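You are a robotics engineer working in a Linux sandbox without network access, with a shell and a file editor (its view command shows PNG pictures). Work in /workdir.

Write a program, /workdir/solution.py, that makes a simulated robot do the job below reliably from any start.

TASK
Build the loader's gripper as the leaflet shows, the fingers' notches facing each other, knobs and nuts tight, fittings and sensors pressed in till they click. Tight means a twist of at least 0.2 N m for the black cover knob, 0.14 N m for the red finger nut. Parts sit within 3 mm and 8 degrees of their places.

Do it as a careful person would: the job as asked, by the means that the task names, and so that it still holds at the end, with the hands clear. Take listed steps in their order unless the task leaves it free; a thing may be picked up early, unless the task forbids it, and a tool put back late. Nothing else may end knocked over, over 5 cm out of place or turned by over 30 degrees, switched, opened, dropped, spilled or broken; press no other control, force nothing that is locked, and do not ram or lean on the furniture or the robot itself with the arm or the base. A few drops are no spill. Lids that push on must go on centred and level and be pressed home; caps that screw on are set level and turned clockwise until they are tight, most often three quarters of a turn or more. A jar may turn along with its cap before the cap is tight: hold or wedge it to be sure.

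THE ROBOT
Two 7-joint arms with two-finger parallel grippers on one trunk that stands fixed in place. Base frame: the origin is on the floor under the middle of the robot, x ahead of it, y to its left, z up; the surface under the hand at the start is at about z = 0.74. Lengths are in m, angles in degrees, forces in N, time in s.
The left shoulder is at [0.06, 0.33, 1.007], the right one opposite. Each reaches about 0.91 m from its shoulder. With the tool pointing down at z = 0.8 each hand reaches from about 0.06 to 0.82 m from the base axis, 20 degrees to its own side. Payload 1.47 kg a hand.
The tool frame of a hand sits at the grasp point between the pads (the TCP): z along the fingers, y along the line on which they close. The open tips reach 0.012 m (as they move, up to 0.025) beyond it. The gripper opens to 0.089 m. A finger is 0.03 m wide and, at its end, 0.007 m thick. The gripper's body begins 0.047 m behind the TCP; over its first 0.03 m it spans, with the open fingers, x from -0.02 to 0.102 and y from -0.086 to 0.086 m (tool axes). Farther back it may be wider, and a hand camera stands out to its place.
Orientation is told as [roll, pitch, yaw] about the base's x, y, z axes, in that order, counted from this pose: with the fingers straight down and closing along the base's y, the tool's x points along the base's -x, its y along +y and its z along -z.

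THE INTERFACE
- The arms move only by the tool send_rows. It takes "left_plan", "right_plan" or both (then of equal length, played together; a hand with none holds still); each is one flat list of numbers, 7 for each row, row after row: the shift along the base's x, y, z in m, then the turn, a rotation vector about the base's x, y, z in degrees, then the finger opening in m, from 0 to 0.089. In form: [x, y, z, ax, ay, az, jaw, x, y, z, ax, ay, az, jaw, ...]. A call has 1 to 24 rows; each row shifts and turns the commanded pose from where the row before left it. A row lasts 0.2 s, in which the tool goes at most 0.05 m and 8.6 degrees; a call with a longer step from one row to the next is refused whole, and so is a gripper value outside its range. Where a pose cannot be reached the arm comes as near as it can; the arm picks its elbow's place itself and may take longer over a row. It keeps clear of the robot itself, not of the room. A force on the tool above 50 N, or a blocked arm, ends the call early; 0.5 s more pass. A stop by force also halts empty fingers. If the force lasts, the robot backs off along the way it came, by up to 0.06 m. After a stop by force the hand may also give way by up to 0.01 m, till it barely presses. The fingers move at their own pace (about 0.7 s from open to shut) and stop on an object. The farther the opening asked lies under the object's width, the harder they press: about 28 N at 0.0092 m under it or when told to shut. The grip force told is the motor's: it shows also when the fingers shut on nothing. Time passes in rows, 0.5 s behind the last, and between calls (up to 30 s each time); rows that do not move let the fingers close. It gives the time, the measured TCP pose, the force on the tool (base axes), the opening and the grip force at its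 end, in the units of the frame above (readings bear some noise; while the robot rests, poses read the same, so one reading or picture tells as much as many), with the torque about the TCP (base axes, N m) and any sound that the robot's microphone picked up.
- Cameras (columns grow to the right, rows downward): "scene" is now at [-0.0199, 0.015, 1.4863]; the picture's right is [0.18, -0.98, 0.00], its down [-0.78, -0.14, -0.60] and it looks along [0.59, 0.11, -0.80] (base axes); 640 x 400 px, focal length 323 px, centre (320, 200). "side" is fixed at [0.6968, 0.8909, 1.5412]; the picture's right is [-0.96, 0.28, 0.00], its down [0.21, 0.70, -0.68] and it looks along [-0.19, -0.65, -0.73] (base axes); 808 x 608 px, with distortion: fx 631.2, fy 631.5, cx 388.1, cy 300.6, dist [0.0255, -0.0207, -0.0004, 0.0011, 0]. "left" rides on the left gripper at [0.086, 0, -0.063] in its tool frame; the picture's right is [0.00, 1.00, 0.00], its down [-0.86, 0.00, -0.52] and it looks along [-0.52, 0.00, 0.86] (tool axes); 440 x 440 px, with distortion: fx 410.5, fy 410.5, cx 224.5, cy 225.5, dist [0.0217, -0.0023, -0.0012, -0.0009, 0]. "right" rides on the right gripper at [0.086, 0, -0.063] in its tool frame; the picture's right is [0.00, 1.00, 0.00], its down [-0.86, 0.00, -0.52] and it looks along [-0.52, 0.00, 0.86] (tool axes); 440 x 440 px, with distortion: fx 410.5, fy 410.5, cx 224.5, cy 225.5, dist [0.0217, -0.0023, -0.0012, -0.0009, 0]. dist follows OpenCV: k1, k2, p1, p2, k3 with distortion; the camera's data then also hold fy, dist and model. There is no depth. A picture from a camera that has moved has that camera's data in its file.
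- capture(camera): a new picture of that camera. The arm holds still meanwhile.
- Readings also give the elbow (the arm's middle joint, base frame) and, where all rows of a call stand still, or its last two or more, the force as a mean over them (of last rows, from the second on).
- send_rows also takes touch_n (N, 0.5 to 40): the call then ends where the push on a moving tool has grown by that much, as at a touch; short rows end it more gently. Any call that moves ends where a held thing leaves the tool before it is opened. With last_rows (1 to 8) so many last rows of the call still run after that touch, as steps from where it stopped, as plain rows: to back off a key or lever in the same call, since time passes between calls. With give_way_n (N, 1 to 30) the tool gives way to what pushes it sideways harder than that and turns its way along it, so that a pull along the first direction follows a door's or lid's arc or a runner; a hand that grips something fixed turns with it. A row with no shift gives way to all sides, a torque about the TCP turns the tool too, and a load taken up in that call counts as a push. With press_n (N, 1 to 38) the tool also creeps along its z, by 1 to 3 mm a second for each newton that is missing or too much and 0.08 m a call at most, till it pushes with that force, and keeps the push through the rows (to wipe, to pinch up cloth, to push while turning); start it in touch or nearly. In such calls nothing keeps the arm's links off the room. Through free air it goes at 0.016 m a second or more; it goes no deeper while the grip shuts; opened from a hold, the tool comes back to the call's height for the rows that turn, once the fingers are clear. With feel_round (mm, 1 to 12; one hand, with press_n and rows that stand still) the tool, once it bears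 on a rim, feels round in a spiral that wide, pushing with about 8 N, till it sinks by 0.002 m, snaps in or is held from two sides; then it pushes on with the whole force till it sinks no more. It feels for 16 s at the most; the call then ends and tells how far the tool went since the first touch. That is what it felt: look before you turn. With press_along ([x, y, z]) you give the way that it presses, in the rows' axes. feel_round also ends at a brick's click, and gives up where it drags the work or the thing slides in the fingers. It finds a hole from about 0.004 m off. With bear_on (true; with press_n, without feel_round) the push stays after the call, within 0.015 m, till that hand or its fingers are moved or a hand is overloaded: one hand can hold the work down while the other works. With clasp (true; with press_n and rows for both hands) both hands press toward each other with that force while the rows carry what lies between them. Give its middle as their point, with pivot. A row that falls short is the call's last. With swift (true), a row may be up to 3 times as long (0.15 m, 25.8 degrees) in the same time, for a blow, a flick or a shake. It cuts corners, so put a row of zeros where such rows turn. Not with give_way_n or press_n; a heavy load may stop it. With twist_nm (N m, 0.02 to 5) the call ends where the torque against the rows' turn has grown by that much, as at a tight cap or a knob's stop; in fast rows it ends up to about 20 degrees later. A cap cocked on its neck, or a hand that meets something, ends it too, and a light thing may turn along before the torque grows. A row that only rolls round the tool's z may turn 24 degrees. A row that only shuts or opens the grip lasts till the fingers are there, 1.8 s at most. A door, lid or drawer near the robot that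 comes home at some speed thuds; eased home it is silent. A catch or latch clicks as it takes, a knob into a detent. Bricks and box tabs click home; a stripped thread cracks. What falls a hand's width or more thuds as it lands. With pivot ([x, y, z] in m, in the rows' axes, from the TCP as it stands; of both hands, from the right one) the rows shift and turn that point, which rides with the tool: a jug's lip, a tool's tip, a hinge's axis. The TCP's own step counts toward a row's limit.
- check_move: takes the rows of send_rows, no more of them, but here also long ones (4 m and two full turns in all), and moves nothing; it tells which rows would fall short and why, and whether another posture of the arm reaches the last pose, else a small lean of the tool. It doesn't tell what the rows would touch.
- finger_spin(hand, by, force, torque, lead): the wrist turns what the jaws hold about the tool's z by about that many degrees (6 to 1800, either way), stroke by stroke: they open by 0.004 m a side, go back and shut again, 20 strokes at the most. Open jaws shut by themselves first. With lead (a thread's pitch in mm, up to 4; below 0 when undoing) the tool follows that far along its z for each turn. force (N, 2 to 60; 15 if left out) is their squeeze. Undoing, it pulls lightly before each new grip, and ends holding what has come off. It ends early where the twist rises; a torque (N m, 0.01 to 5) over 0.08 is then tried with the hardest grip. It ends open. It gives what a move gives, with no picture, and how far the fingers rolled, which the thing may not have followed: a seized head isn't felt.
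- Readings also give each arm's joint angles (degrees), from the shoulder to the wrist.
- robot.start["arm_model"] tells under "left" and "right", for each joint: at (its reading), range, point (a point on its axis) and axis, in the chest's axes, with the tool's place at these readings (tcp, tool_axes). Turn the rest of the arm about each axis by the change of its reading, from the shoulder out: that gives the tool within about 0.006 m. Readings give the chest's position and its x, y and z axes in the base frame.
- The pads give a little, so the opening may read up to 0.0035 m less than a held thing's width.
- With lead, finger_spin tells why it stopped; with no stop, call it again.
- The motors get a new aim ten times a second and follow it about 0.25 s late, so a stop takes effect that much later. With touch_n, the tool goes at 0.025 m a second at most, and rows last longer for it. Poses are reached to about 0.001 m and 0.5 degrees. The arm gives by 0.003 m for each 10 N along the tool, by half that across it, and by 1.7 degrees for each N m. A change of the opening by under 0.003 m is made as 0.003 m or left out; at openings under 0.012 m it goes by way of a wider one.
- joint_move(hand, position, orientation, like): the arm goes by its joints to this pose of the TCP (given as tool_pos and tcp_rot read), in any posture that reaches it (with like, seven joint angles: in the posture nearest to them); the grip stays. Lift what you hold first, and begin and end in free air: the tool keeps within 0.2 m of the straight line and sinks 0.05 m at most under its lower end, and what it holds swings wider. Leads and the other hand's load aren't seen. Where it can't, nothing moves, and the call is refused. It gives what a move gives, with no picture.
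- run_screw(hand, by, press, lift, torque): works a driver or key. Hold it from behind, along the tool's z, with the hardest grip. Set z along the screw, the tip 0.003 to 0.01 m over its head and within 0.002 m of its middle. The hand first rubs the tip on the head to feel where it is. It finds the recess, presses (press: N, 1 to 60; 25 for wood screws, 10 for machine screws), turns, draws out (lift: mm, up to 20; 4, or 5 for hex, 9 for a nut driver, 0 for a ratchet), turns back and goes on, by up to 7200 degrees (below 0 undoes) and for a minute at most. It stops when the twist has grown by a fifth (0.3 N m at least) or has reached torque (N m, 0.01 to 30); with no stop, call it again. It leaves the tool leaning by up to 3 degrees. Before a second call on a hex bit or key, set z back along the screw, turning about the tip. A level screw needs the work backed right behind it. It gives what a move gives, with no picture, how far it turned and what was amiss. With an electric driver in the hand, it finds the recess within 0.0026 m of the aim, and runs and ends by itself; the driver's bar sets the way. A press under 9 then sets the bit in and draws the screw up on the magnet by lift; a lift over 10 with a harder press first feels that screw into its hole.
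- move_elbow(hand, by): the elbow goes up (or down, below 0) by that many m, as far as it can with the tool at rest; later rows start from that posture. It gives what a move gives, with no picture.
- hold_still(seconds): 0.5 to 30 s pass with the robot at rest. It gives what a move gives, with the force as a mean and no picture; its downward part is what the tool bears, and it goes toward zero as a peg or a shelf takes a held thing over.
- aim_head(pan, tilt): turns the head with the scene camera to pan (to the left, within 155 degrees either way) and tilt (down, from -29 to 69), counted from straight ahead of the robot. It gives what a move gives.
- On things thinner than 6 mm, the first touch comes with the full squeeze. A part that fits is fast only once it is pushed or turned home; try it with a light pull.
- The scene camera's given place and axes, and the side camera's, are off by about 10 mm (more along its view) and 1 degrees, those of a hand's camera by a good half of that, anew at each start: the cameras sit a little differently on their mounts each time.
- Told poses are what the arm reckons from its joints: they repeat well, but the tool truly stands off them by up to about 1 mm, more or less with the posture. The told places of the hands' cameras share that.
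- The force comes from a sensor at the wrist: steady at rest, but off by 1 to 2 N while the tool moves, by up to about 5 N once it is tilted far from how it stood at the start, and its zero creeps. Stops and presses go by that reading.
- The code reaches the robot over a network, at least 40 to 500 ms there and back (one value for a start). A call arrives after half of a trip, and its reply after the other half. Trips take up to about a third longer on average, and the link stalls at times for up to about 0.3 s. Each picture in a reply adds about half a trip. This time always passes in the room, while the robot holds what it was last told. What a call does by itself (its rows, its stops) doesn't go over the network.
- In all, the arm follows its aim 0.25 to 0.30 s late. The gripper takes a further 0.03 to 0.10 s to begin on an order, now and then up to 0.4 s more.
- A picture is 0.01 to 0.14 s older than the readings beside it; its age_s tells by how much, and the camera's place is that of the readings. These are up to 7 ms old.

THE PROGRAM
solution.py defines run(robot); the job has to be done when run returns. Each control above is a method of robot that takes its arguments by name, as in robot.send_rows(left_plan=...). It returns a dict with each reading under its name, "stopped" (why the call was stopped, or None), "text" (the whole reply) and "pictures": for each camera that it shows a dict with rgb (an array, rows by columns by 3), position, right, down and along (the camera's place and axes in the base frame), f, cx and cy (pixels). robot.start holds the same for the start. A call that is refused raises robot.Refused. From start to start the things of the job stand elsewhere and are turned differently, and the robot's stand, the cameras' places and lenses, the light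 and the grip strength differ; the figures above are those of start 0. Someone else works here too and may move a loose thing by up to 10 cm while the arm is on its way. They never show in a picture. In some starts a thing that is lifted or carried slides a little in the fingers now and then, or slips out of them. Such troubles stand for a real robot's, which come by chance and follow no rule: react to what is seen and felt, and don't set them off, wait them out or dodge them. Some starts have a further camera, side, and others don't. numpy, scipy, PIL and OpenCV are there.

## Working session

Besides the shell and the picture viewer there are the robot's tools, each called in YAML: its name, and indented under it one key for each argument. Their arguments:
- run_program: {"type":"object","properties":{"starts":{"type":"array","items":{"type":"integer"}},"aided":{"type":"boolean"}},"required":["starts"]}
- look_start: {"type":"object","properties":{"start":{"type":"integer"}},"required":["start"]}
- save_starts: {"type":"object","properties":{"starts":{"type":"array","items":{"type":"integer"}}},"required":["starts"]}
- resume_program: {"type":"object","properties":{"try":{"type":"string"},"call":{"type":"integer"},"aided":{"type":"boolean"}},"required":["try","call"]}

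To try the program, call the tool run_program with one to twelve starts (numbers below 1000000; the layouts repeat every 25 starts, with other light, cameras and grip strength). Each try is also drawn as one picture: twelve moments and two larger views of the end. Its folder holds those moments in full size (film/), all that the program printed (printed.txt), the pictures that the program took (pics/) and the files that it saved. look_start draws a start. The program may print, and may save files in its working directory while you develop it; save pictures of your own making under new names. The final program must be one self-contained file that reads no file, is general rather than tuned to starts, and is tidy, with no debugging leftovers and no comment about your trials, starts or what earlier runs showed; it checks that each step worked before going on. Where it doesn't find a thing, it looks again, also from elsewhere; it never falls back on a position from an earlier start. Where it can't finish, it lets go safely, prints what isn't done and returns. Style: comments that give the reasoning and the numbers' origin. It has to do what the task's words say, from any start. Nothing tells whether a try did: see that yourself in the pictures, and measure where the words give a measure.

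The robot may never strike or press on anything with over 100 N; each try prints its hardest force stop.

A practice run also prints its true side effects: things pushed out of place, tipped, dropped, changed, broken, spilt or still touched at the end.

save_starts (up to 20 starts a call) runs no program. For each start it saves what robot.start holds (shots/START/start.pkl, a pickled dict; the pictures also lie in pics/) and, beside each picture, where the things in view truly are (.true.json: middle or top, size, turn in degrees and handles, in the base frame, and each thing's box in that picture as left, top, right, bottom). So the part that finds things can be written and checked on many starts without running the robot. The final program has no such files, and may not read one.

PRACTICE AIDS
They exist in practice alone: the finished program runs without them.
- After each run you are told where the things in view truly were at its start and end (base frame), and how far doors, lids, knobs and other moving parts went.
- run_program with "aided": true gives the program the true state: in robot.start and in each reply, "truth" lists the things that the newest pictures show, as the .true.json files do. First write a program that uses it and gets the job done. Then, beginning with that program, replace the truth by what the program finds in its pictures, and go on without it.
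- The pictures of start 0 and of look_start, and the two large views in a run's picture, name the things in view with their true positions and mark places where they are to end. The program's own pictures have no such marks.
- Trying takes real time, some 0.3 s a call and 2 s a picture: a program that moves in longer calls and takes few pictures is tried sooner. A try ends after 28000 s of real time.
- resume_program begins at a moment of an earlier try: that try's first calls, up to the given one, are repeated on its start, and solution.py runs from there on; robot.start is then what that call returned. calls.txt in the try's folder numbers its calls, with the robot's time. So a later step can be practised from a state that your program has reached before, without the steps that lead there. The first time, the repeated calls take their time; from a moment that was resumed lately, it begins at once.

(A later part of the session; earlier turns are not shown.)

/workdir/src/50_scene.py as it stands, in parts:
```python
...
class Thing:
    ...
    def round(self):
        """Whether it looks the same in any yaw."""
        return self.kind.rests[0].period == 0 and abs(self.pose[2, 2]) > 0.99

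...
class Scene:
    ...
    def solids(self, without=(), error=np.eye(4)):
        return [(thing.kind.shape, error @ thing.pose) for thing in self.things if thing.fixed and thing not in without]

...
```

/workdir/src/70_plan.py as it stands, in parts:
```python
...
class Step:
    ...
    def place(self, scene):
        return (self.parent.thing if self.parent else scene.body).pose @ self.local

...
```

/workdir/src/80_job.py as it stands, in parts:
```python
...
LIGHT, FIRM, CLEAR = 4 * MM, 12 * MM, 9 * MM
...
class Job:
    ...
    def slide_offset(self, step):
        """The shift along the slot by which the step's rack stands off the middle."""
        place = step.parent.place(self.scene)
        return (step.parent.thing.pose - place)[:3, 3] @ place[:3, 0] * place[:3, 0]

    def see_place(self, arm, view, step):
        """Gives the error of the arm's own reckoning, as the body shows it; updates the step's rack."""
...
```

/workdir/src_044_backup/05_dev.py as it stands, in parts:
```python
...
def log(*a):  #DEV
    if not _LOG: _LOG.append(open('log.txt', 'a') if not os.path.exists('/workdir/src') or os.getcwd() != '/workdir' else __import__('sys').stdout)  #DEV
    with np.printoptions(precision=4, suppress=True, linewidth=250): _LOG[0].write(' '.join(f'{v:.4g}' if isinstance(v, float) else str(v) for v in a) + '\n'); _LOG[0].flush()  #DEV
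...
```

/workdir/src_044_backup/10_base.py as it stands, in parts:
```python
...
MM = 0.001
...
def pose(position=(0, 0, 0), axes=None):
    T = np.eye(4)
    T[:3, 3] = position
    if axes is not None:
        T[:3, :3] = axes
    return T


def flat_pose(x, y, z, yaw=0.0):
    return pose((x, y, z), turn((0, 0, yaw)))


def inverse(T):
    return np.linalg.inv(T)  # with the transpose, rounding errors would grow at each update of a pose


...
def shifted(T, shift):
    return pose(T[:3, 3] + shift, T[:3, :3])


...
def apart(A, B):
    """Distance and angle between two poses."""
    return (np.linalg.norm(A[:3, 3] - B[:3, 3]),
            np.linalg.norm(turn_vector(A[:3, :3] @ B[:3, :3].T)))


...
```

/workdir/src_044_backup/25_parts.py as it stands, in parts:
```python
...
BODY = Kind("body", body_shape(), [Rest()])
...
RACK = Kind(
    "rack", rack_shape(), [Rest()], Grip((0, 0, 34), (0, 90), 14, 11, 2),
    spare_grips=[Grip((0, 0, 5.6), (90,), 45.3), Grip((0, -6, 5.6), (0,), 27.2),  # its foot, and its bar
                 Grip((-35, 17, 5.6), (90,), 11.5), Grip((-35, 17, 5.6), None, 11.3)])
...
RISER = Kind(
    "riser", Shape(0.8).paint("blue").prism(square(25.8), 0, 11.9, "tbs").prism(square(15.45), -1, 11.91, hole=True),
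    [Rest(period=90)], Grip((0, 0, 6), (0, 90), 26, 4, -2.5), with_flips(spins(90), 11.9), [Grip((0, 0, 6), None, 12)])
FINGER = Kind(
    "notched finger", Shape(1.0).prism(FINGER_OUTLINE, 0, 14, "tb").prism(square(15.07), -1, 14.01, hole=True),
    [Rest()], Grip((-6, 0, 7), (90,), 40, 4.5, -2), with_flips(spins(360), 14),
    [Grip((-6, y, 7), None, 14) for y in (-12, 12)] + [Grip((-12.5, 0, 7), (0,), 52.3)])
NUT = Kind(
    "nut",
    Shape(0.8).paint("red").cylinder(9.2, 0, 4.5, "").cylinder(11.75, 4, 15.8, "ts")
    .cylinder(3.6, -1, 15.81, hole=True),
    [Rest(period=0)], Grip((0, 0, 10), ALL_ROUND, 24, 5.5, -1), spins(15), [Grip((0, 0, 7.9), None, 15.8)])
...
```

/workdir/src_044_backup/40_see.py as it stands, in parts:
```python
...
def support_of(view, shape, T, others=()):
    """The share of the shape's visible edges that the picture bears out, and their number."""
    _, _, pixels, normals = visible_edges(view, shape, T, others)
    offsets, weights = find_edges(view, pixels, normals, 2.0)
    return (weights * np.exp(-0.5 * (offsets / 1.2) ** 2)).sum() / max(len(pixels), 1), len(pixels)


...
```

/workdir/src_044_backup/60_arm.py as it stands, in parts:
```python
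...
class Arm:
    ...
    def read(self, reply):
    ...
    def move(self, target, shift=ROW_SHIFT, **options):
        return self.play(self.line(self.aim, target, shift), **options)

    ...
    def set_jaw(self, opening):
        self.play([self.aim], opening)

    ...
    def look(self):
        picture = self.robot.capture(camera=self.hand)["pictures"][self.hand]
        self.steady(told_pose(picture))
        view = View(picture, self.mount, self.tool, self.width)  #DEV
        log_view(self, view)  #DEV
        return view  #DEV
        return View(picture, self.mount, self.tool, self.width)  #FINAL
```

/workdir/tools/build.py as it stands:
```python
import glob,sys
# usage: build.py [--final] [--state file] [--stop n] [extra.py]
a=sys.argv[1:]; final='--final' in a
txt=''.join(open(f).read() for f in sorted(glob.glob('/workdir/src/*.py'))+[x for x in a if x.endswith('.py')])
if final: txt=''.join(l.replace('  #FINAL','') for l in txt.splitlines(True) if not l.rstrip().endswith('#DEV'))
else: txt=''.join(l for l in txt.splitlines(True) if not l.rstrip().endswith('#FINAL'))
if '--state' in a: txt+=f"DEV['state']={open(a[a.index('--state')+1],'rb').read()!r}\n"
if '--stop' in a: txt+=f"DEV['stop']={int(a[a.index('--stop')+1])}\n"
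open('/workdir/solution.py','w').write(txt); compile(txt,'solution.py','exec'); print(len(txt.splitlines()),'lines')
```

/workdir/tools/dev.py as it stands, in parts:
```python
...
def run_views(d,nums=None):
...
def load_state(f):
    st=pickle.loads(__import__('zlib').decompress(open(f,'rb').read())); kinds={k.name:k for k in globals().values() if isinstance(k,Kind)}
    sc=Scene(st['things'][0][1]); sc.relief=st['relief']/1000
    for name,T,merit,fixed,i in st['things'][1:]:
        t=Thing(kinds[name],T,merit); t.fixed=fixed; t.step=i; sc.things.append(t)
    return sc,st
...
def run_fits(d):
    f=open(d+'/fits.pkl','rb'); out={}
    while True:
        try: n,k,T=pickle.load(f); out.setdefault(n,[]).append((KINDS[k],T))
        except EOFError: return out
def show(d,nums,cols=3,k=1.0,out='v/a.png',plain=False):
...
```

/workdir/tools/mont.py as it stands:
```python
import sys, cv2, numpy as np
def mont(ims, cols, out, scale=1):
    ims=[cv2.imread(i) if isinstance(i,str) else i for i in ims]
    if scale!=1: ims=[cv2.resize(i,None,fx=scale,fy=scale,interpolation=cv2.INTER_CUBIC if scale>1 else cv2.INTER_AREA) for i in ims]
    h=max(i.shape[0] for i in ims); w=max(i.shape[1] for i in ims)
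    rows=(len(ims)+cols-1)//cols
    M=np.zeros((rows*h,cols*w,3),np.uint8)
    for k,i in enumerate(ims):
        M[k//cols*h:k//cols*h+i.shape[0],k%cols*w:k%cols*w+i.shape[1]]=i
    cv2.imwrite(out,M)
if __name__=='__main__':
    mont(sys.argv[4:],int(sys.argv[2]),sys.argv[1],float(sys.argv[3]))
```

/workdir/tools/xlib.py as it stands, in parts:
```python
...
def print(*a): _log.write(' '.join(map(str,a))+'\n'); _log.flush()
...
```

```bash
cd /workdir && cat > tools/slide_look.py <<'E'
exec(open('/workdir/tools/dev.py').read())
d=sys.argv[1]; nums=[int(a) for a in sys.argv[2:]]
F=run_fits(d); vs={v.number:v for v in run_views(d,nums)}
sc,st=load_state(d+'/state12.z')
for n in nums:
    v=vs[n]; fs=F[n]; body=[T for k,T in fs if k is BODY][0]; rack=[T for k,T in fs if k is RACK][0]
    error=body@inverse(sc.body.pose)
    R=min((t for t in sc.things if t.kind is RACK and t.fixed),key=lambda t:apart(error@t.pose,rack)[0])
    riders=[t for t in sc.things if t.fixed and t.kind in (RISER,FINGER,NUT) and np.linalg.norm((t.pose-R.pose)[:2,3])<.01]
    side=np.sign((R.pose-sc.body.pose)[1,3]); place=sc.body.pose@flat_pose(0,side*.053,.0362,90*side)
    print(n,'view dir',v.pose[:3,2].round(2),'right',v.pose[:3,0].round(2))
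    for t in [R]+riders:
        off=(inverse(place)@t.pose)[:3,3]*1000; row=[]
        for x in np.arange(-2,4.1,.5):
            T=error@shifted(t.pose,place[:3,0]*(x-off[0])*MM)
            s,c=support_of(v,t.kind.shape,T,sc.solids([t],error)); row.append(s)
        print(f'  {t.kind.name:15s} at {off[0]:.2f} n={c}',np.array(row).round(2))
print(np.arange(-2,4.1,.5))
show(d,nums,cols=2,k=1.6)
E
timeout 300 python3 tools/slide_look.py runs/046_start183 448 518 569 571
```

```text
448 view dir [ 0.01 -0.51 -0.86] right [ 1.   -0.01  0.01]
  rack            at 0.97 n=22 [0.56 0.75 0.23 0.16 0.16 0.26 0.37 0.74 0.58 0.59 0.58 0.4  0.79]
  riser           at 1.34 n=103 [0.23 0.19 0.23 0.29 0.36 0.4  0.4  0.67 0.58 0.61 0.81 0.59 0.26]
  notched finger  at 1.20 n=243 [0.36 0.36 0.37 0.37 0.38 0.41 0.47 0.55 0.73 0.77 0.57 0.44 0.41]
  nut             at 0.88 n=150 [0.16 0.13 0.12 0.13 0.11 0.1  0.11 0.12 0.11 0.11 0.1  0.12 0.13]
518 view dir [-0.44 -0.26 -0.86] right [ 0.49 -0.87  0.01]
  rack            at 0.97 n=20 [0.82 0.72 0.37 0.42 0.69 0.81 0.61 0.82 0.81 0.72 0.72 0.49 0.49]
  riser           at 1.34 n=106 [0.   0.   0.28 0.2  0.44 0.74 0.65 0.5  0.4  0.64 0.69 0.41 0.27]
  notched finger  at 1.20 n=266 [0.5  0.55 0.56 0.52 0.5  0.49 0.54 0.61 0.79 0.74 0.62 0.55 0.55]
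  nut             at 0.88 n=150 [0.19 0.18 0.18 0.18 0.18 0.17 0.17 0.17 0.15 0.14 0.15 0.14 0.14]
569 view dir [-0.07 -0.51 -0.86] right [ 0.99 -0.15  0.01]
  rack            at 0.97 n=26 [0.65 0.56 0.7  0.55 0.58 0.68 0.6  0.62 0.84 0.91 0.88 0.78 0.42]
  riser           at 1.34 n=114 [0.32 0.36 0.41 0.43 0.47 0.65 0.73 0.52 0.5  0.38 0.41 0.43 0.27]
  notched finger  at 1.20 n=143 [0.24 0.29 0.31 0.33 0.34 0.6  0.75 0.7  0.4  0.26 0.26 0.24 0.23]
  nut             at 0.88 n=150 [0.35 0.36 0.39 0.51 0.64 0.68 0.62 0.53 0.43 0.39 0.38 0.36 0.34]
571 view dir [-0.07 -0.51 -0.86] right [ 0.99 -0.15  0.01]
  rack            at 0.97 n=25 [0.6  0.83 0.57 0.52 0.53 0.54 0.7  0.86 0.81 0.6  0.73 0.65 0.44]
  riser           at 1.34 n=111 [0.3  0.39 0.44 0.42 0.46 0.64 0.67 0.49 0.54 0.51 0.46 0.36 0.25]
  notched finger  at 1.20 n=241 [0.43 0.44 0.46 0.48 0.53 0.63 0.82 0.83 0.64 0.5  0.48 0.47 0.46]
  nut             at 0.88 n=150 [0.29 0.34 0.36 0.44 0.58 0.7  0.69 0.6  0.46 0.4  0.38 0.37 0.37]
[-2.  -1.5 -1.  -0.5  0.   0.5  1.   1.5  2.   2.5  3.   3.5  4. ]
```

View /workdir/v/a.png

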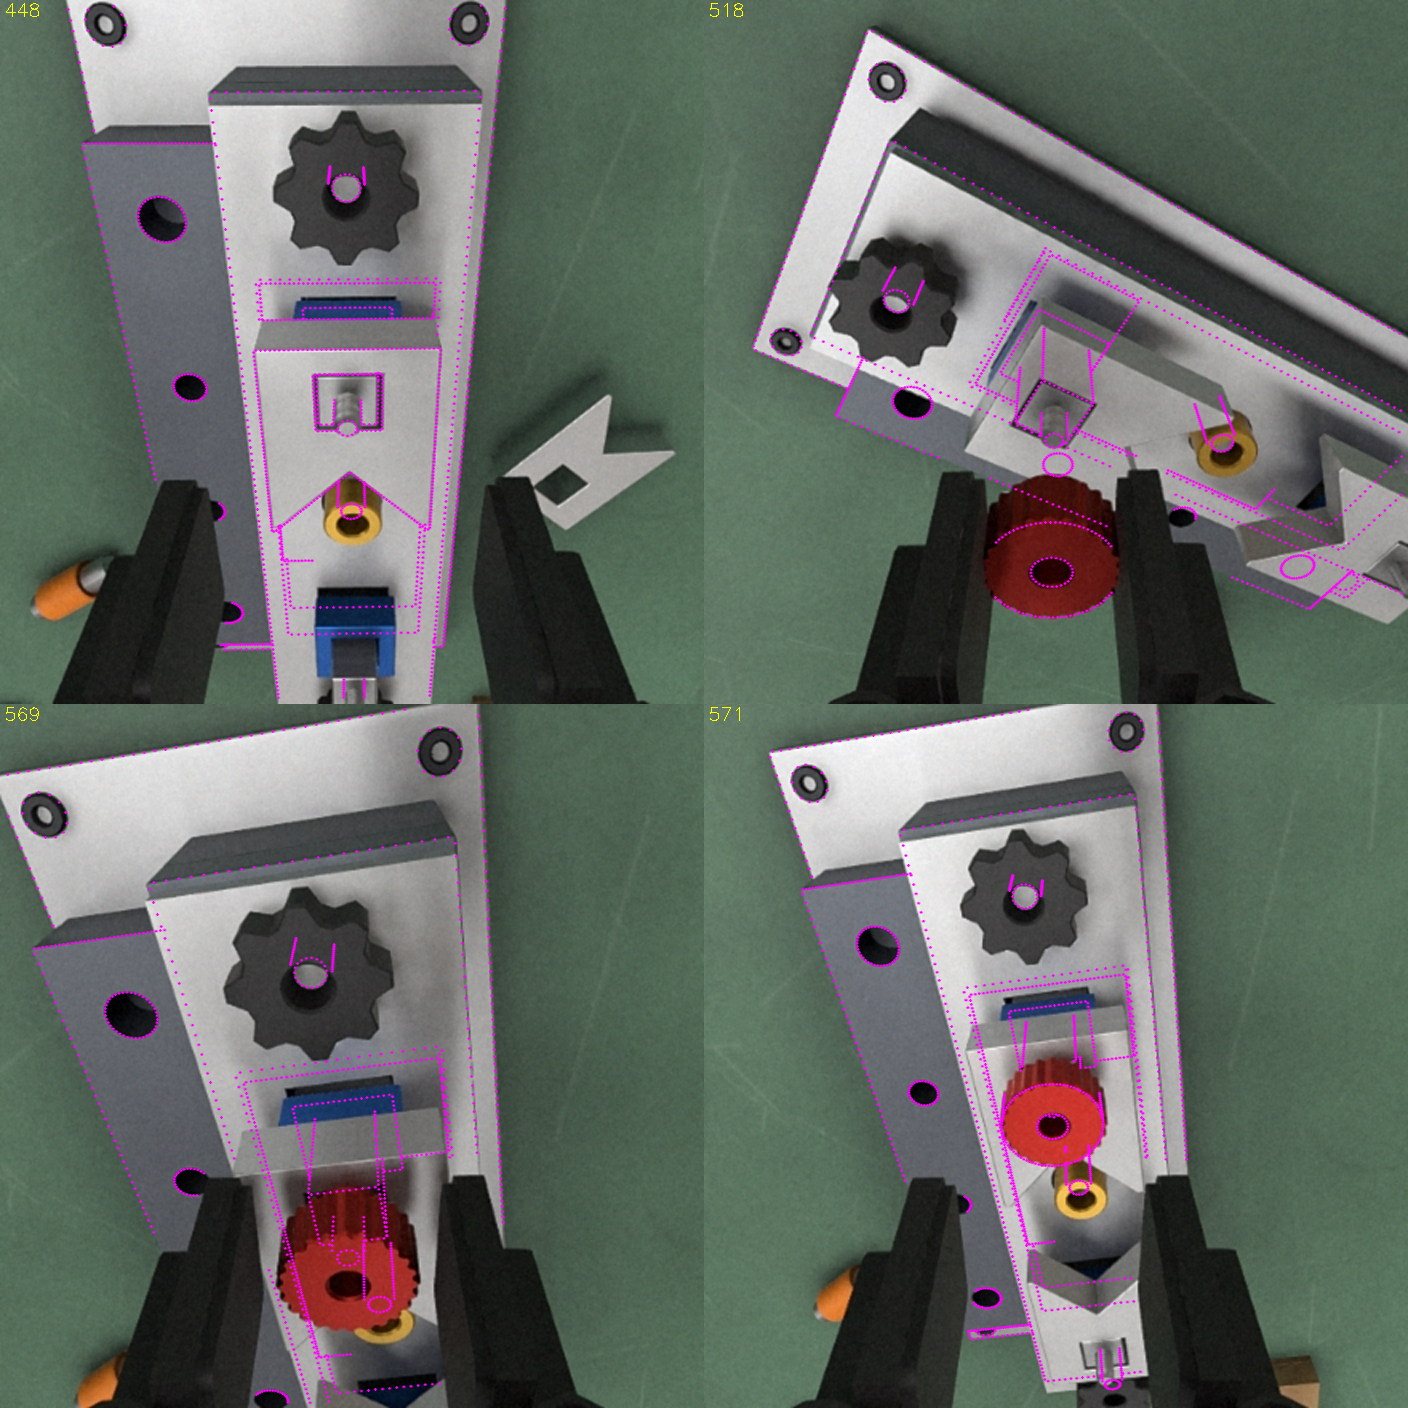

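```bash
cd /workdir && cat > exp/paths.py <<'E'
_centre, _lower, _count = Job.centre_slide, Job.lower_in, {'c': 0, 'l': 0}
def _centre_slide(self, arm, step):
    _count['c'] += 1
    if _count['c'] in (1, 3):
        log('INJECT push')
        self.see_place(arm, arm.look(), step)
        way = step.parent.place(self.scene)[:3, 0] * (1 if _count['c'] == 1 else -1)
        arm.set_jaw(step.kind.grip.width - LIGHT)
        arm.move(shifted(arm.aim, 3 * MM * way - self.slide_offset(step)), 1 * MM)
        arm.set_jaw(step.kind.grip.width + CLEAR)
        return
    return _centre(self, arm, step)
def _lower_in(self, arm, step, tool):
    if step.name == 'left sensor' and _count['l'] < 6:
        _count['l'] += 1
        log('INJECT no entry')
        return False
    return _lower(self, arm, step, tool)
Job.centre_slide, Job.lower_in = _centre_slide, _lower_in
E
grep "^STEP 10" runs/046_start183/log.txt; python3 tools/build.py --state runs/046_start183/state10.z exp/paths.py
```

```text
STEP 10 left nut at #497 call 496 real 1024
2686 lines
```

resume_program:
  try: "046_start183"
  call: 496

```text
start 183: the program ran to its end; ended at 1713 s after 504 calls; force stops 0; side effects: none; picture: runs/047_start183/film.png
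truly, at the start (base frame, m): brass pinion middle [0.534, 0.092, 0.754], turned 7.0 degrees; slotted cover middle [0.749, 0.217, 0.757], turned -102.0 degrees; rack slide middle [0.741, -0.003, 0.767], turned -59.0 degrees; blue riser block middle [0.526, -0.019, 0.746], turned -92.0 degrees; notched finger middle [0.46, -0.095, 0.747], turned 61.0 degrees; rack slide middle [0.45, 0.109, 0.767], turned 39.0 degrees; blue riser block middle [0.491, -0.584, 0.746], turned 34.0 degrees; notched finger middle [0.707, -0.121, 0.747], turned -132.0 degrees; black cover knob middle [0.519, 0.216, 0.748], turned 176.0 degrees; red finger nut middle [0.427, -0.433, 0.748], turned 21.0 degrees; brass air fitting middle [0.448, -0.299, 0.748], turned -138.0 degrees; orange jaw sensor middle [0.501, -0.19, 0.748], turned 34.0 degrees; black cover knob middle [0.427, 0.263, 0.748], turned -62.0 degrees; red finger nut middle [0.625, -0.309, 0.748], turned -76.0 degrees; brass air fitting middle [0.801, -0.352, 0.748], turned -53.0 degrees; orange jaw sensor middle [0.641, -0.449, 0.748], turned 36.0 degrees
truly, at the end (base frame, m): brass pinion middle [0.62, -0.1, 0.79], turned -9.0 degrees; slotted cover middle [0.62, -0.1, 0.791], turned 90.0 degrees; rack slide middle [0.62, -0.115, 0.803], turned -90.0 degrees; blue riser block middle [0.62, -0.046, 0.801], turned 180.0 degrees; notched finger middle [0.62, -0.058, 0.814], turned 90.0 degrees; rack slide middle [0.62, -0.083, 0.803], turned 90.0 degrees; blue riser block middle [0.62, -0.152, 0.801], turned -179.0 degrees; notched finger middle [0.62, -0.14, 0.814], turned -89.0 degrees; black cover knob middle [0.62, -0.198, 0.802], turned 143.0 degrees; red finger nut middle [0.62, -0.152, 0.83], turned 100.0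 degrees; brass air fitting middle [0.57, -0.074, 0.774], turned 90.0 degrees; orange jaw sensor middle [0.57, -0.02, 0.78], turned -121.0 degrees; black cover knob middle [0.62, -0.002, 0.802], turned -143.0 degrees; red finger nut middle [0.62, -0.046, 0.83], turned -44.0 degrees; brass air fitting middle [0.57, -0.126, 0.774], turned 89.0 degrees; orange jaw sensor middle [0.57, -0.18, 0.78], turned 151.0 degrees
Trouble: the left rack is off the middle of its slot
Trouble: the right rack is off the middle of its slot
Trouble: the left sensor does not go in
The gripper is built.
```

```bash
cd /workdir && grep -nE "STEP|INJECT|TROUBLE|twists|centring|plan |relocate|crack" runs/047_start183/log.txt | cut -c1-200; echo; n=$(grep -n "TROUBLE the left rack" runs/047_start183/log.txt | cut -d: -f1); sed -n "$n,+48p" runs/047_start183/log.txt | cut -c1-260
```

```text
1:STEP 10 left nut at #1 call 496 real 907
8:  plan right 0.508 0 [ 0.6199 -0.0437  0.8217] 0.036
85:    twists [0.19 0.21 0.21 0.24] 0.01 height 0.6272 8
86:INJECT push
98:TROUBLE the left rack is off the middle of its slot 
123:    twists [0.21 0.17 0.2  0.25] 0 height 0.2969 0
127:    centring [0.006  2.7451 0.    ]
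139:STEP 11 right nut at #106 call 601 real 1195
149:  plan right 0.07141 0 [ 0.6204 -0.1522  0.8217] 0.036
226:    twists [0.2  0.23] 0.01 height 0.7676 8
227:INJECT push
239:TROUBLE the right rack is off the middle of its slot 
261:    twists [0.23] 0.01 height 0.8959 0
265:    centring [ 0.006   2.7426 -0.    ]
277:STEP 12 left fitting at #210 call 705 real 1416
292:  plan left 9.131 60 [ 0.5701 -0.0729  0.758 ] 0.0308
339:STEP 13 right fitting at #255 call 750 real 1473
355:  relocate right  10.3 10 10 [ 0.8012 -0.3512  0.7482] [0.45   0.     0.7482] 0
391:  plan left 8.127 60 [ 0.57   -0.1249  0.758 ] 0.0308
448:STEP 14 left sensor at #345 call 840 real 1595
464:  plan right 7.213 60 [ 0.5702 -0.0189  0.758 ] 0.029
489:INJECT no entry
496:INJECT no entry
503:INJECT no entry
510:INJECT no entry
517:INJECT no entry
525:INJECT no entry
527:TROUBLE the left sensor does not go in 
558:  plan right 8.148 60 [ 0.5702 -0.0189  0.758 ] 0.029
609:STEP 15 right sensor at #456 call 951 real 1762
618:  plan right 8.637 50 [ 0.5699 -0.1789  0.758 ] 0.029

TROUBLE the left rack is off the middle of its slot 
    #80 t=1032.4 l joints [-28. -44.  -7. 148.  15.  51. -42.] [ 379.7  500.2 1061.9] [-0.2, 30.8, 179.7] e [ 0.2  0.4 -0.2] F [-0.6 -0.4  0. ] Mz 0.04 w 0.0885 [-28 -44  -7 148  15  51 -42]
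    #81 t=1033.4 r joints [ 20.  35.  10.  80.  -6.  65. -46.] [619.6 -41.9 897.1] [-0.1, 0.0, -103.4] e [ 0.2 -0.1 -0.1] F [ 0.1 -0.3 -0.2] Mz 0.01 w 0.0331 [ 20  35  10  80  -6  65 -46]
    #82 t=1035.3 r 1  [619.6 -41.9 897.1] [-0.1, 0.0, -103.4] e [ 0.2 -0.1 -0.1] F [ 0.3 -0.4 -0.2] Mz 0.01 w 0.0889 [ 20  35  10  80  -6  65 -46]
    #83 t=1037.1 r joints [ 26.  31.   2.  86.  -1.  59. -12.] [619.5 -42.6 903.9] [0.6, 4.0, -140.5] e [0.4 0.2 0.5] F [ 0.3 -0.5 -0.3] Mz 0 w 0.0889 [ 24  31   4  86  -2  59 -11]
    #84 t=1038.3 r joints [27. 29.  0. 86.  0. 60. -3.] [619.1 -44.3 920.7] [0.3, 5.0, -150.2] e [-0.3 -0.5 -0.3] F [ 0.4 -0.5 -0.2] Mz 0.01 w 0.0889 [25 29  2 86 -1 59 -2]
    #85 pic right
    error [-0.3891 -0.1657 -0.0332] [-0.0076 -0.0293  0.0515] (np.float64(0.8461166881541793), 563) first 0.85
    rack 0.8093 [ 0.0398  0.044  -0.    ] at [ 2.4435 -0.1522  0.    ]
    sits left nut 0.7332 [0.2097 0.1213 0.301 ] [ 0.0505 -0.7099  0.    ]
    #86 t=1041.5 r 1  [619.2 -44.  920.7] [0.3, 5.0, -150.1] e [-0.2 -0.2 -0.3] F [ 0.4 -0.2 -0.3] Mz 0 w 0.0365 [25 29  2 86 -1 60 -2]
    #87 t=1042.7 r joints [27. 34. -0. 79. -0. 67. -3.] [620.6 -43.  911. ] [0.0, -0.1, -150.6] e [ 0.2  0.3 -0. ] F [ 0.3 -0.5 -0.3] Mz 0.01 w 0.0365 [25 34  2 78 -1 67 -2]
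    #88 t=1043.9 r 2  [620.7 -42.9 882.3] [0.0, 0.0, -150.6] e [0.3 0.4 0.7] F [ 0.6 -0.2  0.1] Mz 0 w 0.0365 [25 36  2 81 -2 63 -2]
    #89 pic right
    pregrasp nut 0.6234 [-0.7527  0.5677  0.    ] 0
    #90 t=1045.5 r 2  [619.5 -42.8 863.7] [0.0, 0.0, -150.6] e [-0.1  0.2  0.1] F [ 0.5 -0.5  0.2] Mz 0.01 w 0.0365 [25 37  2 83 -2 61 -1]
    #91 t=1047.7 r 7 {'touch_n': 5} [619.5 -43.1 851. ] [0.0, -0.1, -150.6] e [-0.3 -0.2 -0.6] F [ 0.2 -0.6 -0.1] Mz 0.01 w 0.0365 [25 37  2 84 -2 59 -1]
    #92 t=1049.2 r 1  [619.9 -43.3 851.5] [0.0, 0.0, -150.6] e [ 0.1 -0.4 -0.1] F [ 1.3 -1.1  0.4] Mz 0.01 w 0.0239 [25 37  2 84 -2 59 -1]
    #93 t=1050.3 r 21 {'twist_nm': 0.08} [619.9 -43.8 851.3] [0.0, -0.1, -152.2] e [-0.2 -0.2 -0.3] F [ 0.6 -1.4  0.1] Mz -0.17 w 0.0239 [26 37  2 84 -2 59  0] stopped in row 2 (right hand): the torque grew by the amount asked; the commanded pose is now the me
    #94 t=1051.3 r 1  [619.9 -43.8 851.3] [0.0, -0.1, -152.2] e [0. 0. 0.] F [ 0.  -1.6 -0.1] Mz -0.18 w 0.0239 [26 37  2 84 -2 59  0]
    #95 t=1052.6 r 2  [620.1 -43.4 851.3] [0.0, 0.0, -155.6] e [0.2 0.4 0. ] F [ 1.6 -0.9 -0.5] Mz 0.21 w 0.0239 [26 37  2 84 -1 59  3]
    #96 t=1053.8 r 2  [620.  -43.5 851.3] [0.0, 0.0, -159.4] e [0.2 0.3 0. ] F [ 0.4 -0.5  0.1] Mz 0.17 w 0.0239 [26 37  1 84  0 59  7]
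    #97 t=1055.0 r 2  [620.  -43.5 851.3] [0.0, 0.0, -163.6] e [0.2 0.3 0. ] F [ 0.3 -0.6 -0.1] Mz 0.2 w 0.0239 [27 37  0 84  0 59 11]
    #98 t=1056.2 r 2  [620.1 -43.4 851.3] [0.0, 0.0, -167.5] e [0.3 0.4 0. ] F [ 0.6 -1.   0. ] Mz 0.25 w 0.0236 [28 37 -1 84  0 59 14]
    #99 t=1057.4 r 1  [620.1 -43.4 851.3] [0.0, 0.0, -168.0] e [0.3 0.4 0. ] F [ 0.1 -0.3 -0.3] Mz 0 w 0.0327 [28 37 -1 84  0 59 15]
    twists [0.21 0.17 0.2  0.25] 0 height 0.2969 0
    #100 pic right
    error [-0.7965 -0.2468  0.1381] [ 0.0081 -0.0242  0.0538] (np.float64(0.8048496077507584), 258) first 0.80
    rack 0.7294 [-0.0932  0.0311  0.    ] at [ 2.7451 -0.1113 -0.    ]
    centring [0.006  2.7451 0.    ]
    #101 t=1060.3 r 1  [620.1 -43.4 851.3] [0.0, 0.0, -168.0] e [0.3 0.4 0. ] F [ 0.4 -0.6 -0.2] Mz 0 w 0.0236 [28 37 -1 84  0 59 15]
    #102 t=1061.7 r 3  [619.8 -45.7 851.1] [0.0, 0.1, -167.9] e [ 0.   0.8 -0.2] F [ 1.6  0.9 -0.2] Mz 0.07 w 0.0236 [27 37 -1 84  0 59 14]
    #103 t=1062.9 r 1  [619.8 -46.2 850.9] [0.0, 0.0, -167.9] e [ 0.   0.3 -0.4] F [ 0.4 -0.4 -0.2] Mz 0 w 0.0331 [27 37 -1 84  0 59 14]
    #104 pic right
    error [-0.8242 -0.2606  0.1901] [ 0.0002 -0.0204  0.0535] (np.float64(0.8026686866686985), 260) first 0.80
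    rack 0.7418 [-0.0124 -0.064   0.    ] at [ 0.4864  0.1268 -0.    ]
    #105 t=1065.7 r 4  [619.7 -46.3 896.8] [-0.1, 0.1, -167.9] e [-0.1  0.2  0.4] F [ 0.6 -0.5 -0.3] Mz 0 w 0.0331 [27 34 -1 81  0 65 14]
    #106 pic right
    error [-0.7577 -0.0796  0.1892] [-0.0001 -0.0444  0.0146] (np.float64(0.8068259216681095), 436) first 0.81
    rack 0.7768 [ 0.1312 -0.2544  0.    ] at [ 0.5074 -0.2269  0.    ]
    sits left nut 0.6647 [0.2638 0.2338 0.7356] [ 0.0061 -0.4174 -0.0012]
STEP 11 right nut at #106 call 601 real 1195
    #107 t=1068.9 r 1  [619.6 -46.3 896.6] [0.0, 0.1, -167.9] e [-0.2  0.2  0.2] F [ 0.4 -0.1 -0.4] Mz 0.01 w 0.0889 [27 34 -1 81  0 65 14]
    #108 t=1070.0 r joints [26. 34. -0. 85. -0. 60. 16.] [622.9 -62.7 876.9] [0.4, 0.8, -169.8] e [-0.2 -0.   0.4] F [ 0.3 -0.5 -0.3] Mz 0 w 0.0889 [27 34 -1 85  0 60 15]
    #109 t=1071.5 r joints [ 14.  22.   2. 107.  -8.  44.  23.] [ 623.  -184.4  870.9] [2.3, 8.7, 178.2] e [-0.3  0.8  0.1] F [ 0.7 -0.2 -0.5] Mz 0 w 0.0889 [ 13  22   3 107  -8  44  23]
    #110 t=1072.6 r joints [ 11.  20.   3. 113. -11.  38.  26.] [ 616.6 -213.3  860.4] [2.5, 11.0, 175.5] e [-0.1 -0.3  0.2] F [ 0.4 -0.8 -0.2] Mz 0 w 0.0889 [ 13  20   1 113 -10  38  25]
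    #111 t=1074.2 r joints [-10.   1.   8. 143. -30.  18.  43.] [ 534.  -346.2  860.6] [2.6, 22.4, 162.5] e [-0.1 -0.8  0.4] F [ 0.6 -0.6 -0.4] Mz -0.02 w 0.0889 [ -6   1   4 143 -29  18  43]
    #112 t=1076.4 r joints [-30. -15.  18. 162. -35.   6.  49.] [ 450.3 -396.   860.1] [1.4, 28.3, 155.1] e [-0.1  0.2 -0.1] F [ 1.  -0.4 -0.3] Mz -0.05 w 0.0889 [-29 -15  18 162 -35   6  48]
    #113 t=1077.7 r joints [-28. -28.  13. 175. -31.   3.  45.] [ 391.9 -411.   859.9] [0.1, 31.0, 150.0] e [ 0.2  1.3 -0.3] F [ 1.1 -0.3 -0.2] Mz -0.07 w 0.0889 [-28 -28  12 175 -33   3  47]
```

```bash
cd /workdir && python3 tools/build.py --final && awk 'length>120' solution.py | wc -l && grep -nE "DEV|FINAL|log\(|log_|pickle|open\(" solution.py; cat src/00_head.py src/10_base.py | grep -v '#DEV'; grep -v '#DEV' src/60_arm.py
```

```text
2586 lines
0
694:    red, green, blue = np.moveaxis(np.log(cv2.GaussianBlur(rgb.astype(np.float32), (0, 0), 0.7) + 6), -1, 0)
"""Builds the loader's gripper from the parts on the mat, in the leaflet's order.

Seeing: each part has a small model, which is found in the hand cameras' pictures by its colour
and then fitted by its edges. The share of a model's edges that a picture bears out is called its
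support: 0.6 to 0.9 for a right pose, under 0.4 for one that is off by a millimetre or more. The
fixed body serves to calibrate both cameras, and as the reference just before each insertion.

Planning: arm, grasp and goal are chosen by cost, over a height map of the table and the arm model.
Costs have no unit; 1 stands for a mild drawback, such as a hand that leans by 15 degrees.

Doing: each step takes a part, watches it in the fingers, lowers it in by touch, screws it tight or
presses it till it clicks, and looks whether it sits. A step that fails raises Trouble and is tried
anew; a part that has fallen is looked for and laid back on the mat first.
"""

import copy
import functools
import itertools

import cv2
import numpy as np
from scipy import ndimage, optimize, spatial
from scipy.spatial.transform import Rotation

MM = 0.001
UP = np.array([0.0, 0.0, 1.0])
DOWN_TOOL = np.diag([-1.0, 1.0, -1.0])  # tool axes at roll = pitch = yaw = 0
HANDS = ("left", "right")


class Trouble(Exception):
    """A step did not work out; the caller looks again and retries."""


# --------------------------------------------------------------------------
# Poses: 4 x 4 matrices, metres; angles in degrees
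# --------------------------------------------------------------------------

def turn(vector):
    return Rotation.from_rotvec(vector, degrees=True).as_matrix()


def turn_vector(matrix):
    return Rotation.from_matrix(matrix).as_rotvec(degrees=True)


def pose(position=(0, 0, 0), axes=None):
    T = np.eye(4)
    T[:3, 3] = position
    if axes is not None:
        T[:3, :3] = axes
    return T


def flat_pose(x, y, z, yaw=0.0):
    return pose((x, y, z), turn((0, 0, yaw)))


def inverse(T):
    return np.linalg.inv(T)  # with the transpose, rounding errors would grow at each update of a pose


def apply(T, points):
    return np.asarray(points, float) @ T[:3, :3].T + T[:3, 3]


def apply_each(poses, points):
    """The points under each of many poses."""
    return points @ poses[:, :3, :3].transpose(0, 2, 1) + poses[:, None, :3, 3]


def shifted(T, shift):
    return pose(T[:3, 3] + shift, T[:3, :3])


def raised(poses, height):
    higher = np.array(poses, float)
    higher[..., 2, 3] += height
    return higher


def nudged(T, six):
    """T shifted (mm) and turned (degrees) along its own axes."""
    return T @ pose(np.asarray(six[:3]) * MM, turn(six[3:]))


def yaw_of(T):
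    return np.degrees(np.arctan2(T[1, 0], T[0, 0]))


def wrap(angle, period=360.0):
    return (angle + period / 2) % period - period / 2


def unit(v):
    return v / np.linalg.norm(v, axis=-1, keepdims=True)


def angle_between(a, b):
    return np.degrees(np.arccos(np.clip((a * b).sum(-1), -1, 1)))


def apart(A, B):
    """Distance and angle between two poses."""
    return (np.linalg.norm(A[:3, 3] - B[:3, 3]),
            np.linalg.norm(turn_vector(A[:3, :3] @ B[:3, :3].T)))


def tool_axes(yaw, pitch=0.0, roll=0.0):
    """Pitch above 0 raises the camera's side of the hand."""
    return Rotation.from_euler("xyz", (roll, pitch, yaw), degrees=True).as_matrix() @ DOWN_TOOL


def tilt_of(tools):
    """How far tool poses lean from pointing straight down."""
    return angle_between(tools[..., :3, 2], -UP)


# --------------------------------------------------------------------------
# The arms
# --------------------------------------------------------------------------

class Kinematics:
    """The arm model of robot.start, to tell beforehand which poses an arm reaches."""

    def __init__(self, start, hand):
        model = start["arm_model"][hand]
        chest = pose(start["chest position"], np.array(start["chest axes"]).T)
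        self.at = np.radians(model["at"])
        self.limits = np.radians(model["range"]).T
        self.points = apply(chest, model["point"])
        self.axes = unit(np.array(model["axis"]) @ chest[:3, :3].T)
        self.tool = chest @ pose(model["tcp"], np.array(model["tool_axes"]).T)
        self.shoulder = self.points[0]
        self.sense = np.sign(self.axes[0, 2])  # the left arm counts its rolling joints the other way

    def forward(self, joints):
        """Tool poses, joint axes and points on them, for rows of joint angles (radians)."""
        T = np.tile(np.eye(4), (len(joints), 1, 1))
        axes, points = [], []
        for axis, point, angle in zip(self.axes, self.points, (joints - self.at).T):
            axes.append(T[:, :3, :3] @ axis)
            points.append(T[:, :3, :3] @ point + T[:, :3, 3])
            link = np.tile(np.eye(4), (len(joints), 1, 1))
            link[:, :3, :3] = Rotation.from_rotvec(np.outer(angle, axis)).as_matrix()
            link[:, :3, 3] = point - link[:, :3, :3] @ point
            T = T @ link
        return T @ self.tool, np.stack(axes, 1), np.stack(points, 1)

    def probes(self, joints):
        """Where the TCP and the camera are, for rows of joint angles (degrees)."""
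        return apply_each(self.forward(np.radians(joints))[0], np.array([(0, 0, 0), CAMERA[:3, 3]]))

    def bulge(self, joints):
        """How far the hand leaves the straight way as the joints go evenly from each posture to the next."""
        ends = self.probes(joints)
        return np.linalg.norm(self.probes((joints[1:] + joints[:-1]) / 2) - (ends[1:] + ends[:-1]) / 2, axis=2).max()

    def elbow_up(self, targets):
        """Rough postures (radians) for tool poses, with the arm in an upright plane."""
        reach = targets[:, :3, 3] - self.shoulder
        bearing = np.arctan2(reach[:, 1], reach[:, 0])
        heading = np.arctan2(-targets[:, 0, 1], targets[:, 1, 1])  # where the hand camera's side faces
        joints = np.tile([0.0, 0.4, 0.0, 1.8, 0.0, 0.6, 0.0], (len(targets), 1))
        joints[:, 0] = self.sense * bearing
        joints[:, 6] = -self.sense * wrap(heading + np.pi - bearing, 2 * np.pi)
        return joints

    def solve(self, targets, spare=7, near=None):
        """Postures (degrees) for tool poses, elbow up or `near` the given ones, and how far each falls short.

        Each joint keeps `spare` degrees more from its ends, so that corrections remain possible.
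        """
        targets = np.array(targets)
        low, high = self.limits + np.radians(3 + spare) * np.array([[1], [-1]])
        low[3] = np.radians(28 + spare)  # at 23 the elbow is straight
        high[0] = np.radians(83 - spare)  # past 85 the upper arm meets the trunk
        joints = np.clip(self.elbow_up(targets) if near is None else np.radians(near), low, high)
        for step in range(45):
            tools, axes, points = self.forward(joints)
            twist = Rotation.from_matrix(targets[:, :3, :3] @ tools[:, :3, :3].transpose(0, 2, 1)).as_rotvec()
            miss = np.c_[targets[:, :3, 3] - tools[:, :3, 3], 0.25 * twist]
            J = np.concatenate([np.cross(axes, tools[:, None, :3, 3] - points), 0.25 * axes], 2)
            pull = -0.2 * (step < 32 and near is None) * joints * (0, 0, 1, 0, 0.5, 0, 0)
            free = np.ones_like(joints, bool)
            for _ in range(2):  # the second pass leaves out joints that run into their ends
                A = J * free[..., None]
                wish = pull * free
                lack = miss - (A * wish[..., None]).sum(1)
                gram = A.transpose(0, 2, 1) @ A + 2e-4 * np.eye(6)
                change = wish + (A @ np.linalg.solve(gram, lack[..., None]))[..., 0]
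                free &= ~((joints <= low) & (change < 0) | (joints >= high) & (change > 0))
            change *= np.minimum(1, 0.35 / (np.abs(change).max(1, keepdims=True) + 1e-9))
            joints = np.clip(joints + change, low, high)
        return np.degrees(joints), np.linalg.norm(miss, axis=1)

    def strain(self, targets, headroom=0.0, spare=7):
        """A cost for each tool pose: 0 in mid-range, growing toward the joints' ends, and
        infinite if the pose, or that `headroom` higher, is out of reach."""
        if not len(targets):
            return np.zeros(0)
        joints, short = self.solve(targets, spare)
        reached = short < MM
        if headroom and reached.any():
            reached[reached] = self.solve(raised(targets, headroom)[reached], spare)[1] < MM
        inward, _, upper_roll, elbow, fore_roll, wrist, roll = joints.T
        excess = [(np.abs(roll) - 130) / 35, (50 - elbow) / 15, (np.abs(fore_roll) - 80) / 50, (inward - 55) / 15,
                  (np.abs(upper_roll) - 30) / 30, (np.abs(wrist) - 100) / 30]
        return np.where(reached, np.maximum(excess, 0).sum(0) + np.abs(roll) / 600, np.inf)


ROW_SHIFT, ROW_TURN, CALL_ROWS = 0.048, 8.4, 24  # just under the limits of send_rows
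WIDE_OPEN = 0.089


class Arm:
    def __init__(self, robot, hand):
        self.robot, self.hand = robot, hand
        self.side = 1 if hand == "left" else -1
        self.kinematics = Kinematics(robot.start, hand)
        self.mount = np.eye(4)
        self.offset = np.zeros(3)  # of the tool's readings against the camera's told places, about 0.5 mm
        self.pairs = []  # for each picture, the tool's pose as read and the camera's as told
        self.clicked = False
        self.read(robot.start)
        self.aim = self.tool  # the commanded pose, from which the next row counts
        self.jaw = min(self.width, WIDE_OPEN)
        self.load = None  # the Load that the hand holds

    def read(self, reply):
        roll, pitch, yaw = reply[f"{self.hand}_tcp_rot"]
        self.tool = pose(reply[f"{self.hand}_tool_pos"] + self.offset, tool_axes(yaw, pitch, roll))
        self.joints = np.array(reply[f"{self.hand}_joint angles"])
        self.force = np.array(reply[f"{self.hand}_contact_force"])
        self.moment = np.array(reply[f"{self.hand}_moment"])
        self.width = reply[f"{self.hand}_gripper_width"]
        self.reply = reply
        self.clicked |= any(line.startswith("heard") and ("snap" in line or "click" in line)
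                            for line in reply["text"].splitlines())

    @property
    def gripping(self):
        """Whether something keeps the fingers wider than they are told."""
        return self.width > self.jaw + 2.5 * MM

    def arrive(self, reply, aim):
        """Takes in the reply to a move toward `aim`; True if a stop ended it early."""
        self.read(reply)
        self.aim = self.tool if reply["stopped"] else aim
        if self.load and not self.gripping:
            raise Trouble(f"the {self.load.kind.name} slipped out of the fingers")
        return bool(reply["stopped"])

    def play(self, poses, jaw=None, **options):
        """Sends one row for each pose; True if a stop ended them early."""
        self.jaw = self.jaw if jaw is None else float(np.clip(jaw, 0, WIDE_OPEN))
        for first in range(0, len(poses), CALL_ROWS):
            plan, last = [], self.aim
            for T in poses[first:first + CALL_ROWS]:
                plan += [*(T[:3, 3] - last[:3, 3]), *turn_vector(T[:3, :3] @ last[:3, :3].T), self.jaw]
                last = T
            if self.arrive(self.robot.send_rows(**{f"{self.hand}_plan": [float(v) for v in plan]}, **options), last):
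                return True
        return False

    def line(self, start, end, shift=ROW_SHIFT, angle=ROW_TURN):
        """Poses in even steps along the straight way from start to end."""
        distance, rotation = apart(start, end)
        n = int(max(1, np.ceil(distance / shift), np.ceil(rotation / angle)))
        vector = turn_vector(end[:3, :3] @ start[:3, :3].T)
        return [pose(start[:3, 3] + (end[:3, 3] - start[:3, 3]) * k / n, turn(vector * k / n) @ start[:3, :3])
                for k in range(1, n + 1)]

    def move(self, target, shift=ROW_SHIFT, **options):
        return self.play(self.line(self.aim, target, shift), **options)

    def rise(self, height, **options):
        return self.move(shifted(self.aim, height * UP), 0.015, **options)

    def set_jaw(self, opening):
        self.play([self.aim], opening)

    def corrected(self, target):
        """Friction leaves the tool up to 1 mm off its aim; this is the aim that makes up for it."""
        return shifted(target, (self.aim - self.tool)[:3, 3] * (1, 1, 0))

    def expect(self, target):
        if self.reply["stopped"]:
            raise Trouble(f"the {self.hand} arm was stopped: {self.reply['stopped']}")
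        if apart(self.tool, target)[0] > 6 * MM:
            raise Trouble(f"the {self.hand} arm fell short")

    def follow(self, path, jaw=None, shift=ROW_SHIFT):
        """Follows a path through free air in as few rows as their limits allow."""
        fine, last = [], self.aim
        for T in path:
            fine += self.line(last, T, shift / 4, ROW_TURN / 4)
            last = T
        rows = [self.aim]
        for T, following in zip(fine, fine[1:]):
            distance, angle = apart(rows[-1], following)
            if distance > shift or angle > ROW_TURN:
                rows.append(T)
        self.play(rows[1:] + [last], jaw)
        self.expect(last)

    def move_by_joints(self, target, like):
        """False if the robot refuses the move."""
        angles = Rotation.from_matrix(target[:3, :3] @ DOWN_TOOL).as_euler("xyz", degrees=True)
        try:
            reply = self.robot.joint_move(hand=self.hand, position=(target[:3, 3] - self.offset).tolist(),
                                          orientation=angles.tolist(), like=like.tolist())
        except self.robot.Refused:  #FINAL
            return False
        self.arrive(reply, target)
        self.expect(target)
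        return True

    def follow_postures(self, path, postures):
        """Follows a path by the joints, in legs that stay within 5 mm of it. In rows the arm picks
        its own posture, and may flip its wrist or its elbow on the way."""
        wanted, start = self.kinematics.probes(postures), 0
        while start < len(path) - 1:
            for end in range(len(path) - 1, start, -1):
                straight = self.kinematics.probes(np.linspace(postures[start], postures[end], 4 * (end - start) + 1))
                misses = np.linalg.norm(wanted[start:end + 1, None] - straight, axis=3).max(2).min(1)
                if misses.max() < 5 * MM:
                    break
            if not self.move_by_joints(path[end], postures[end]):
                self.follow(path[start + 1:end + 1], shift=0.03)
            start = end

    def steady(self, told):
        """Takes the tool's pose from the camera's told one, which scatters less than the readings.

        Where the camera sits on the hand is known only to some mm; least squares over all pictures tell it.
        """
        self.pairs.append((shifted(self.tool, -self.offset), told))
        tools, cameras = np.transpose(self.pairs, (1, 0, 2, 3))
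        # A last row asks for no offset, which decides the matter while the hand has hardly turned.
        rows = [np.c_[axes, np.eye(3)] for axes in [*tools[:, :3, :3], np.zeros((3, 3))]]
        gaps = np.r_[(cameras - tools)[:, :3, 3].ravel(), 0, 0, 0]
        place, self.offset = np.split(np.linalg.lstsq(np.concatenate(rows), gaps, rcond=None)[0], 2)
        axes = Rotation.from_matrix(tools[:, :3, :3].transpose(0, 2, 1) @ cameras[:, :3, :3]).mean().as_matrix()
        self.tool = told @ inverse(pose(place, axes))

    def look(self):
        picture = self.robot.capture(camera=self.hand)["pictures"][self.hand]
        self.steady(told_pose(picture))
        return View(picture, self.mount, self.tool, self.width)  #FINAL
```

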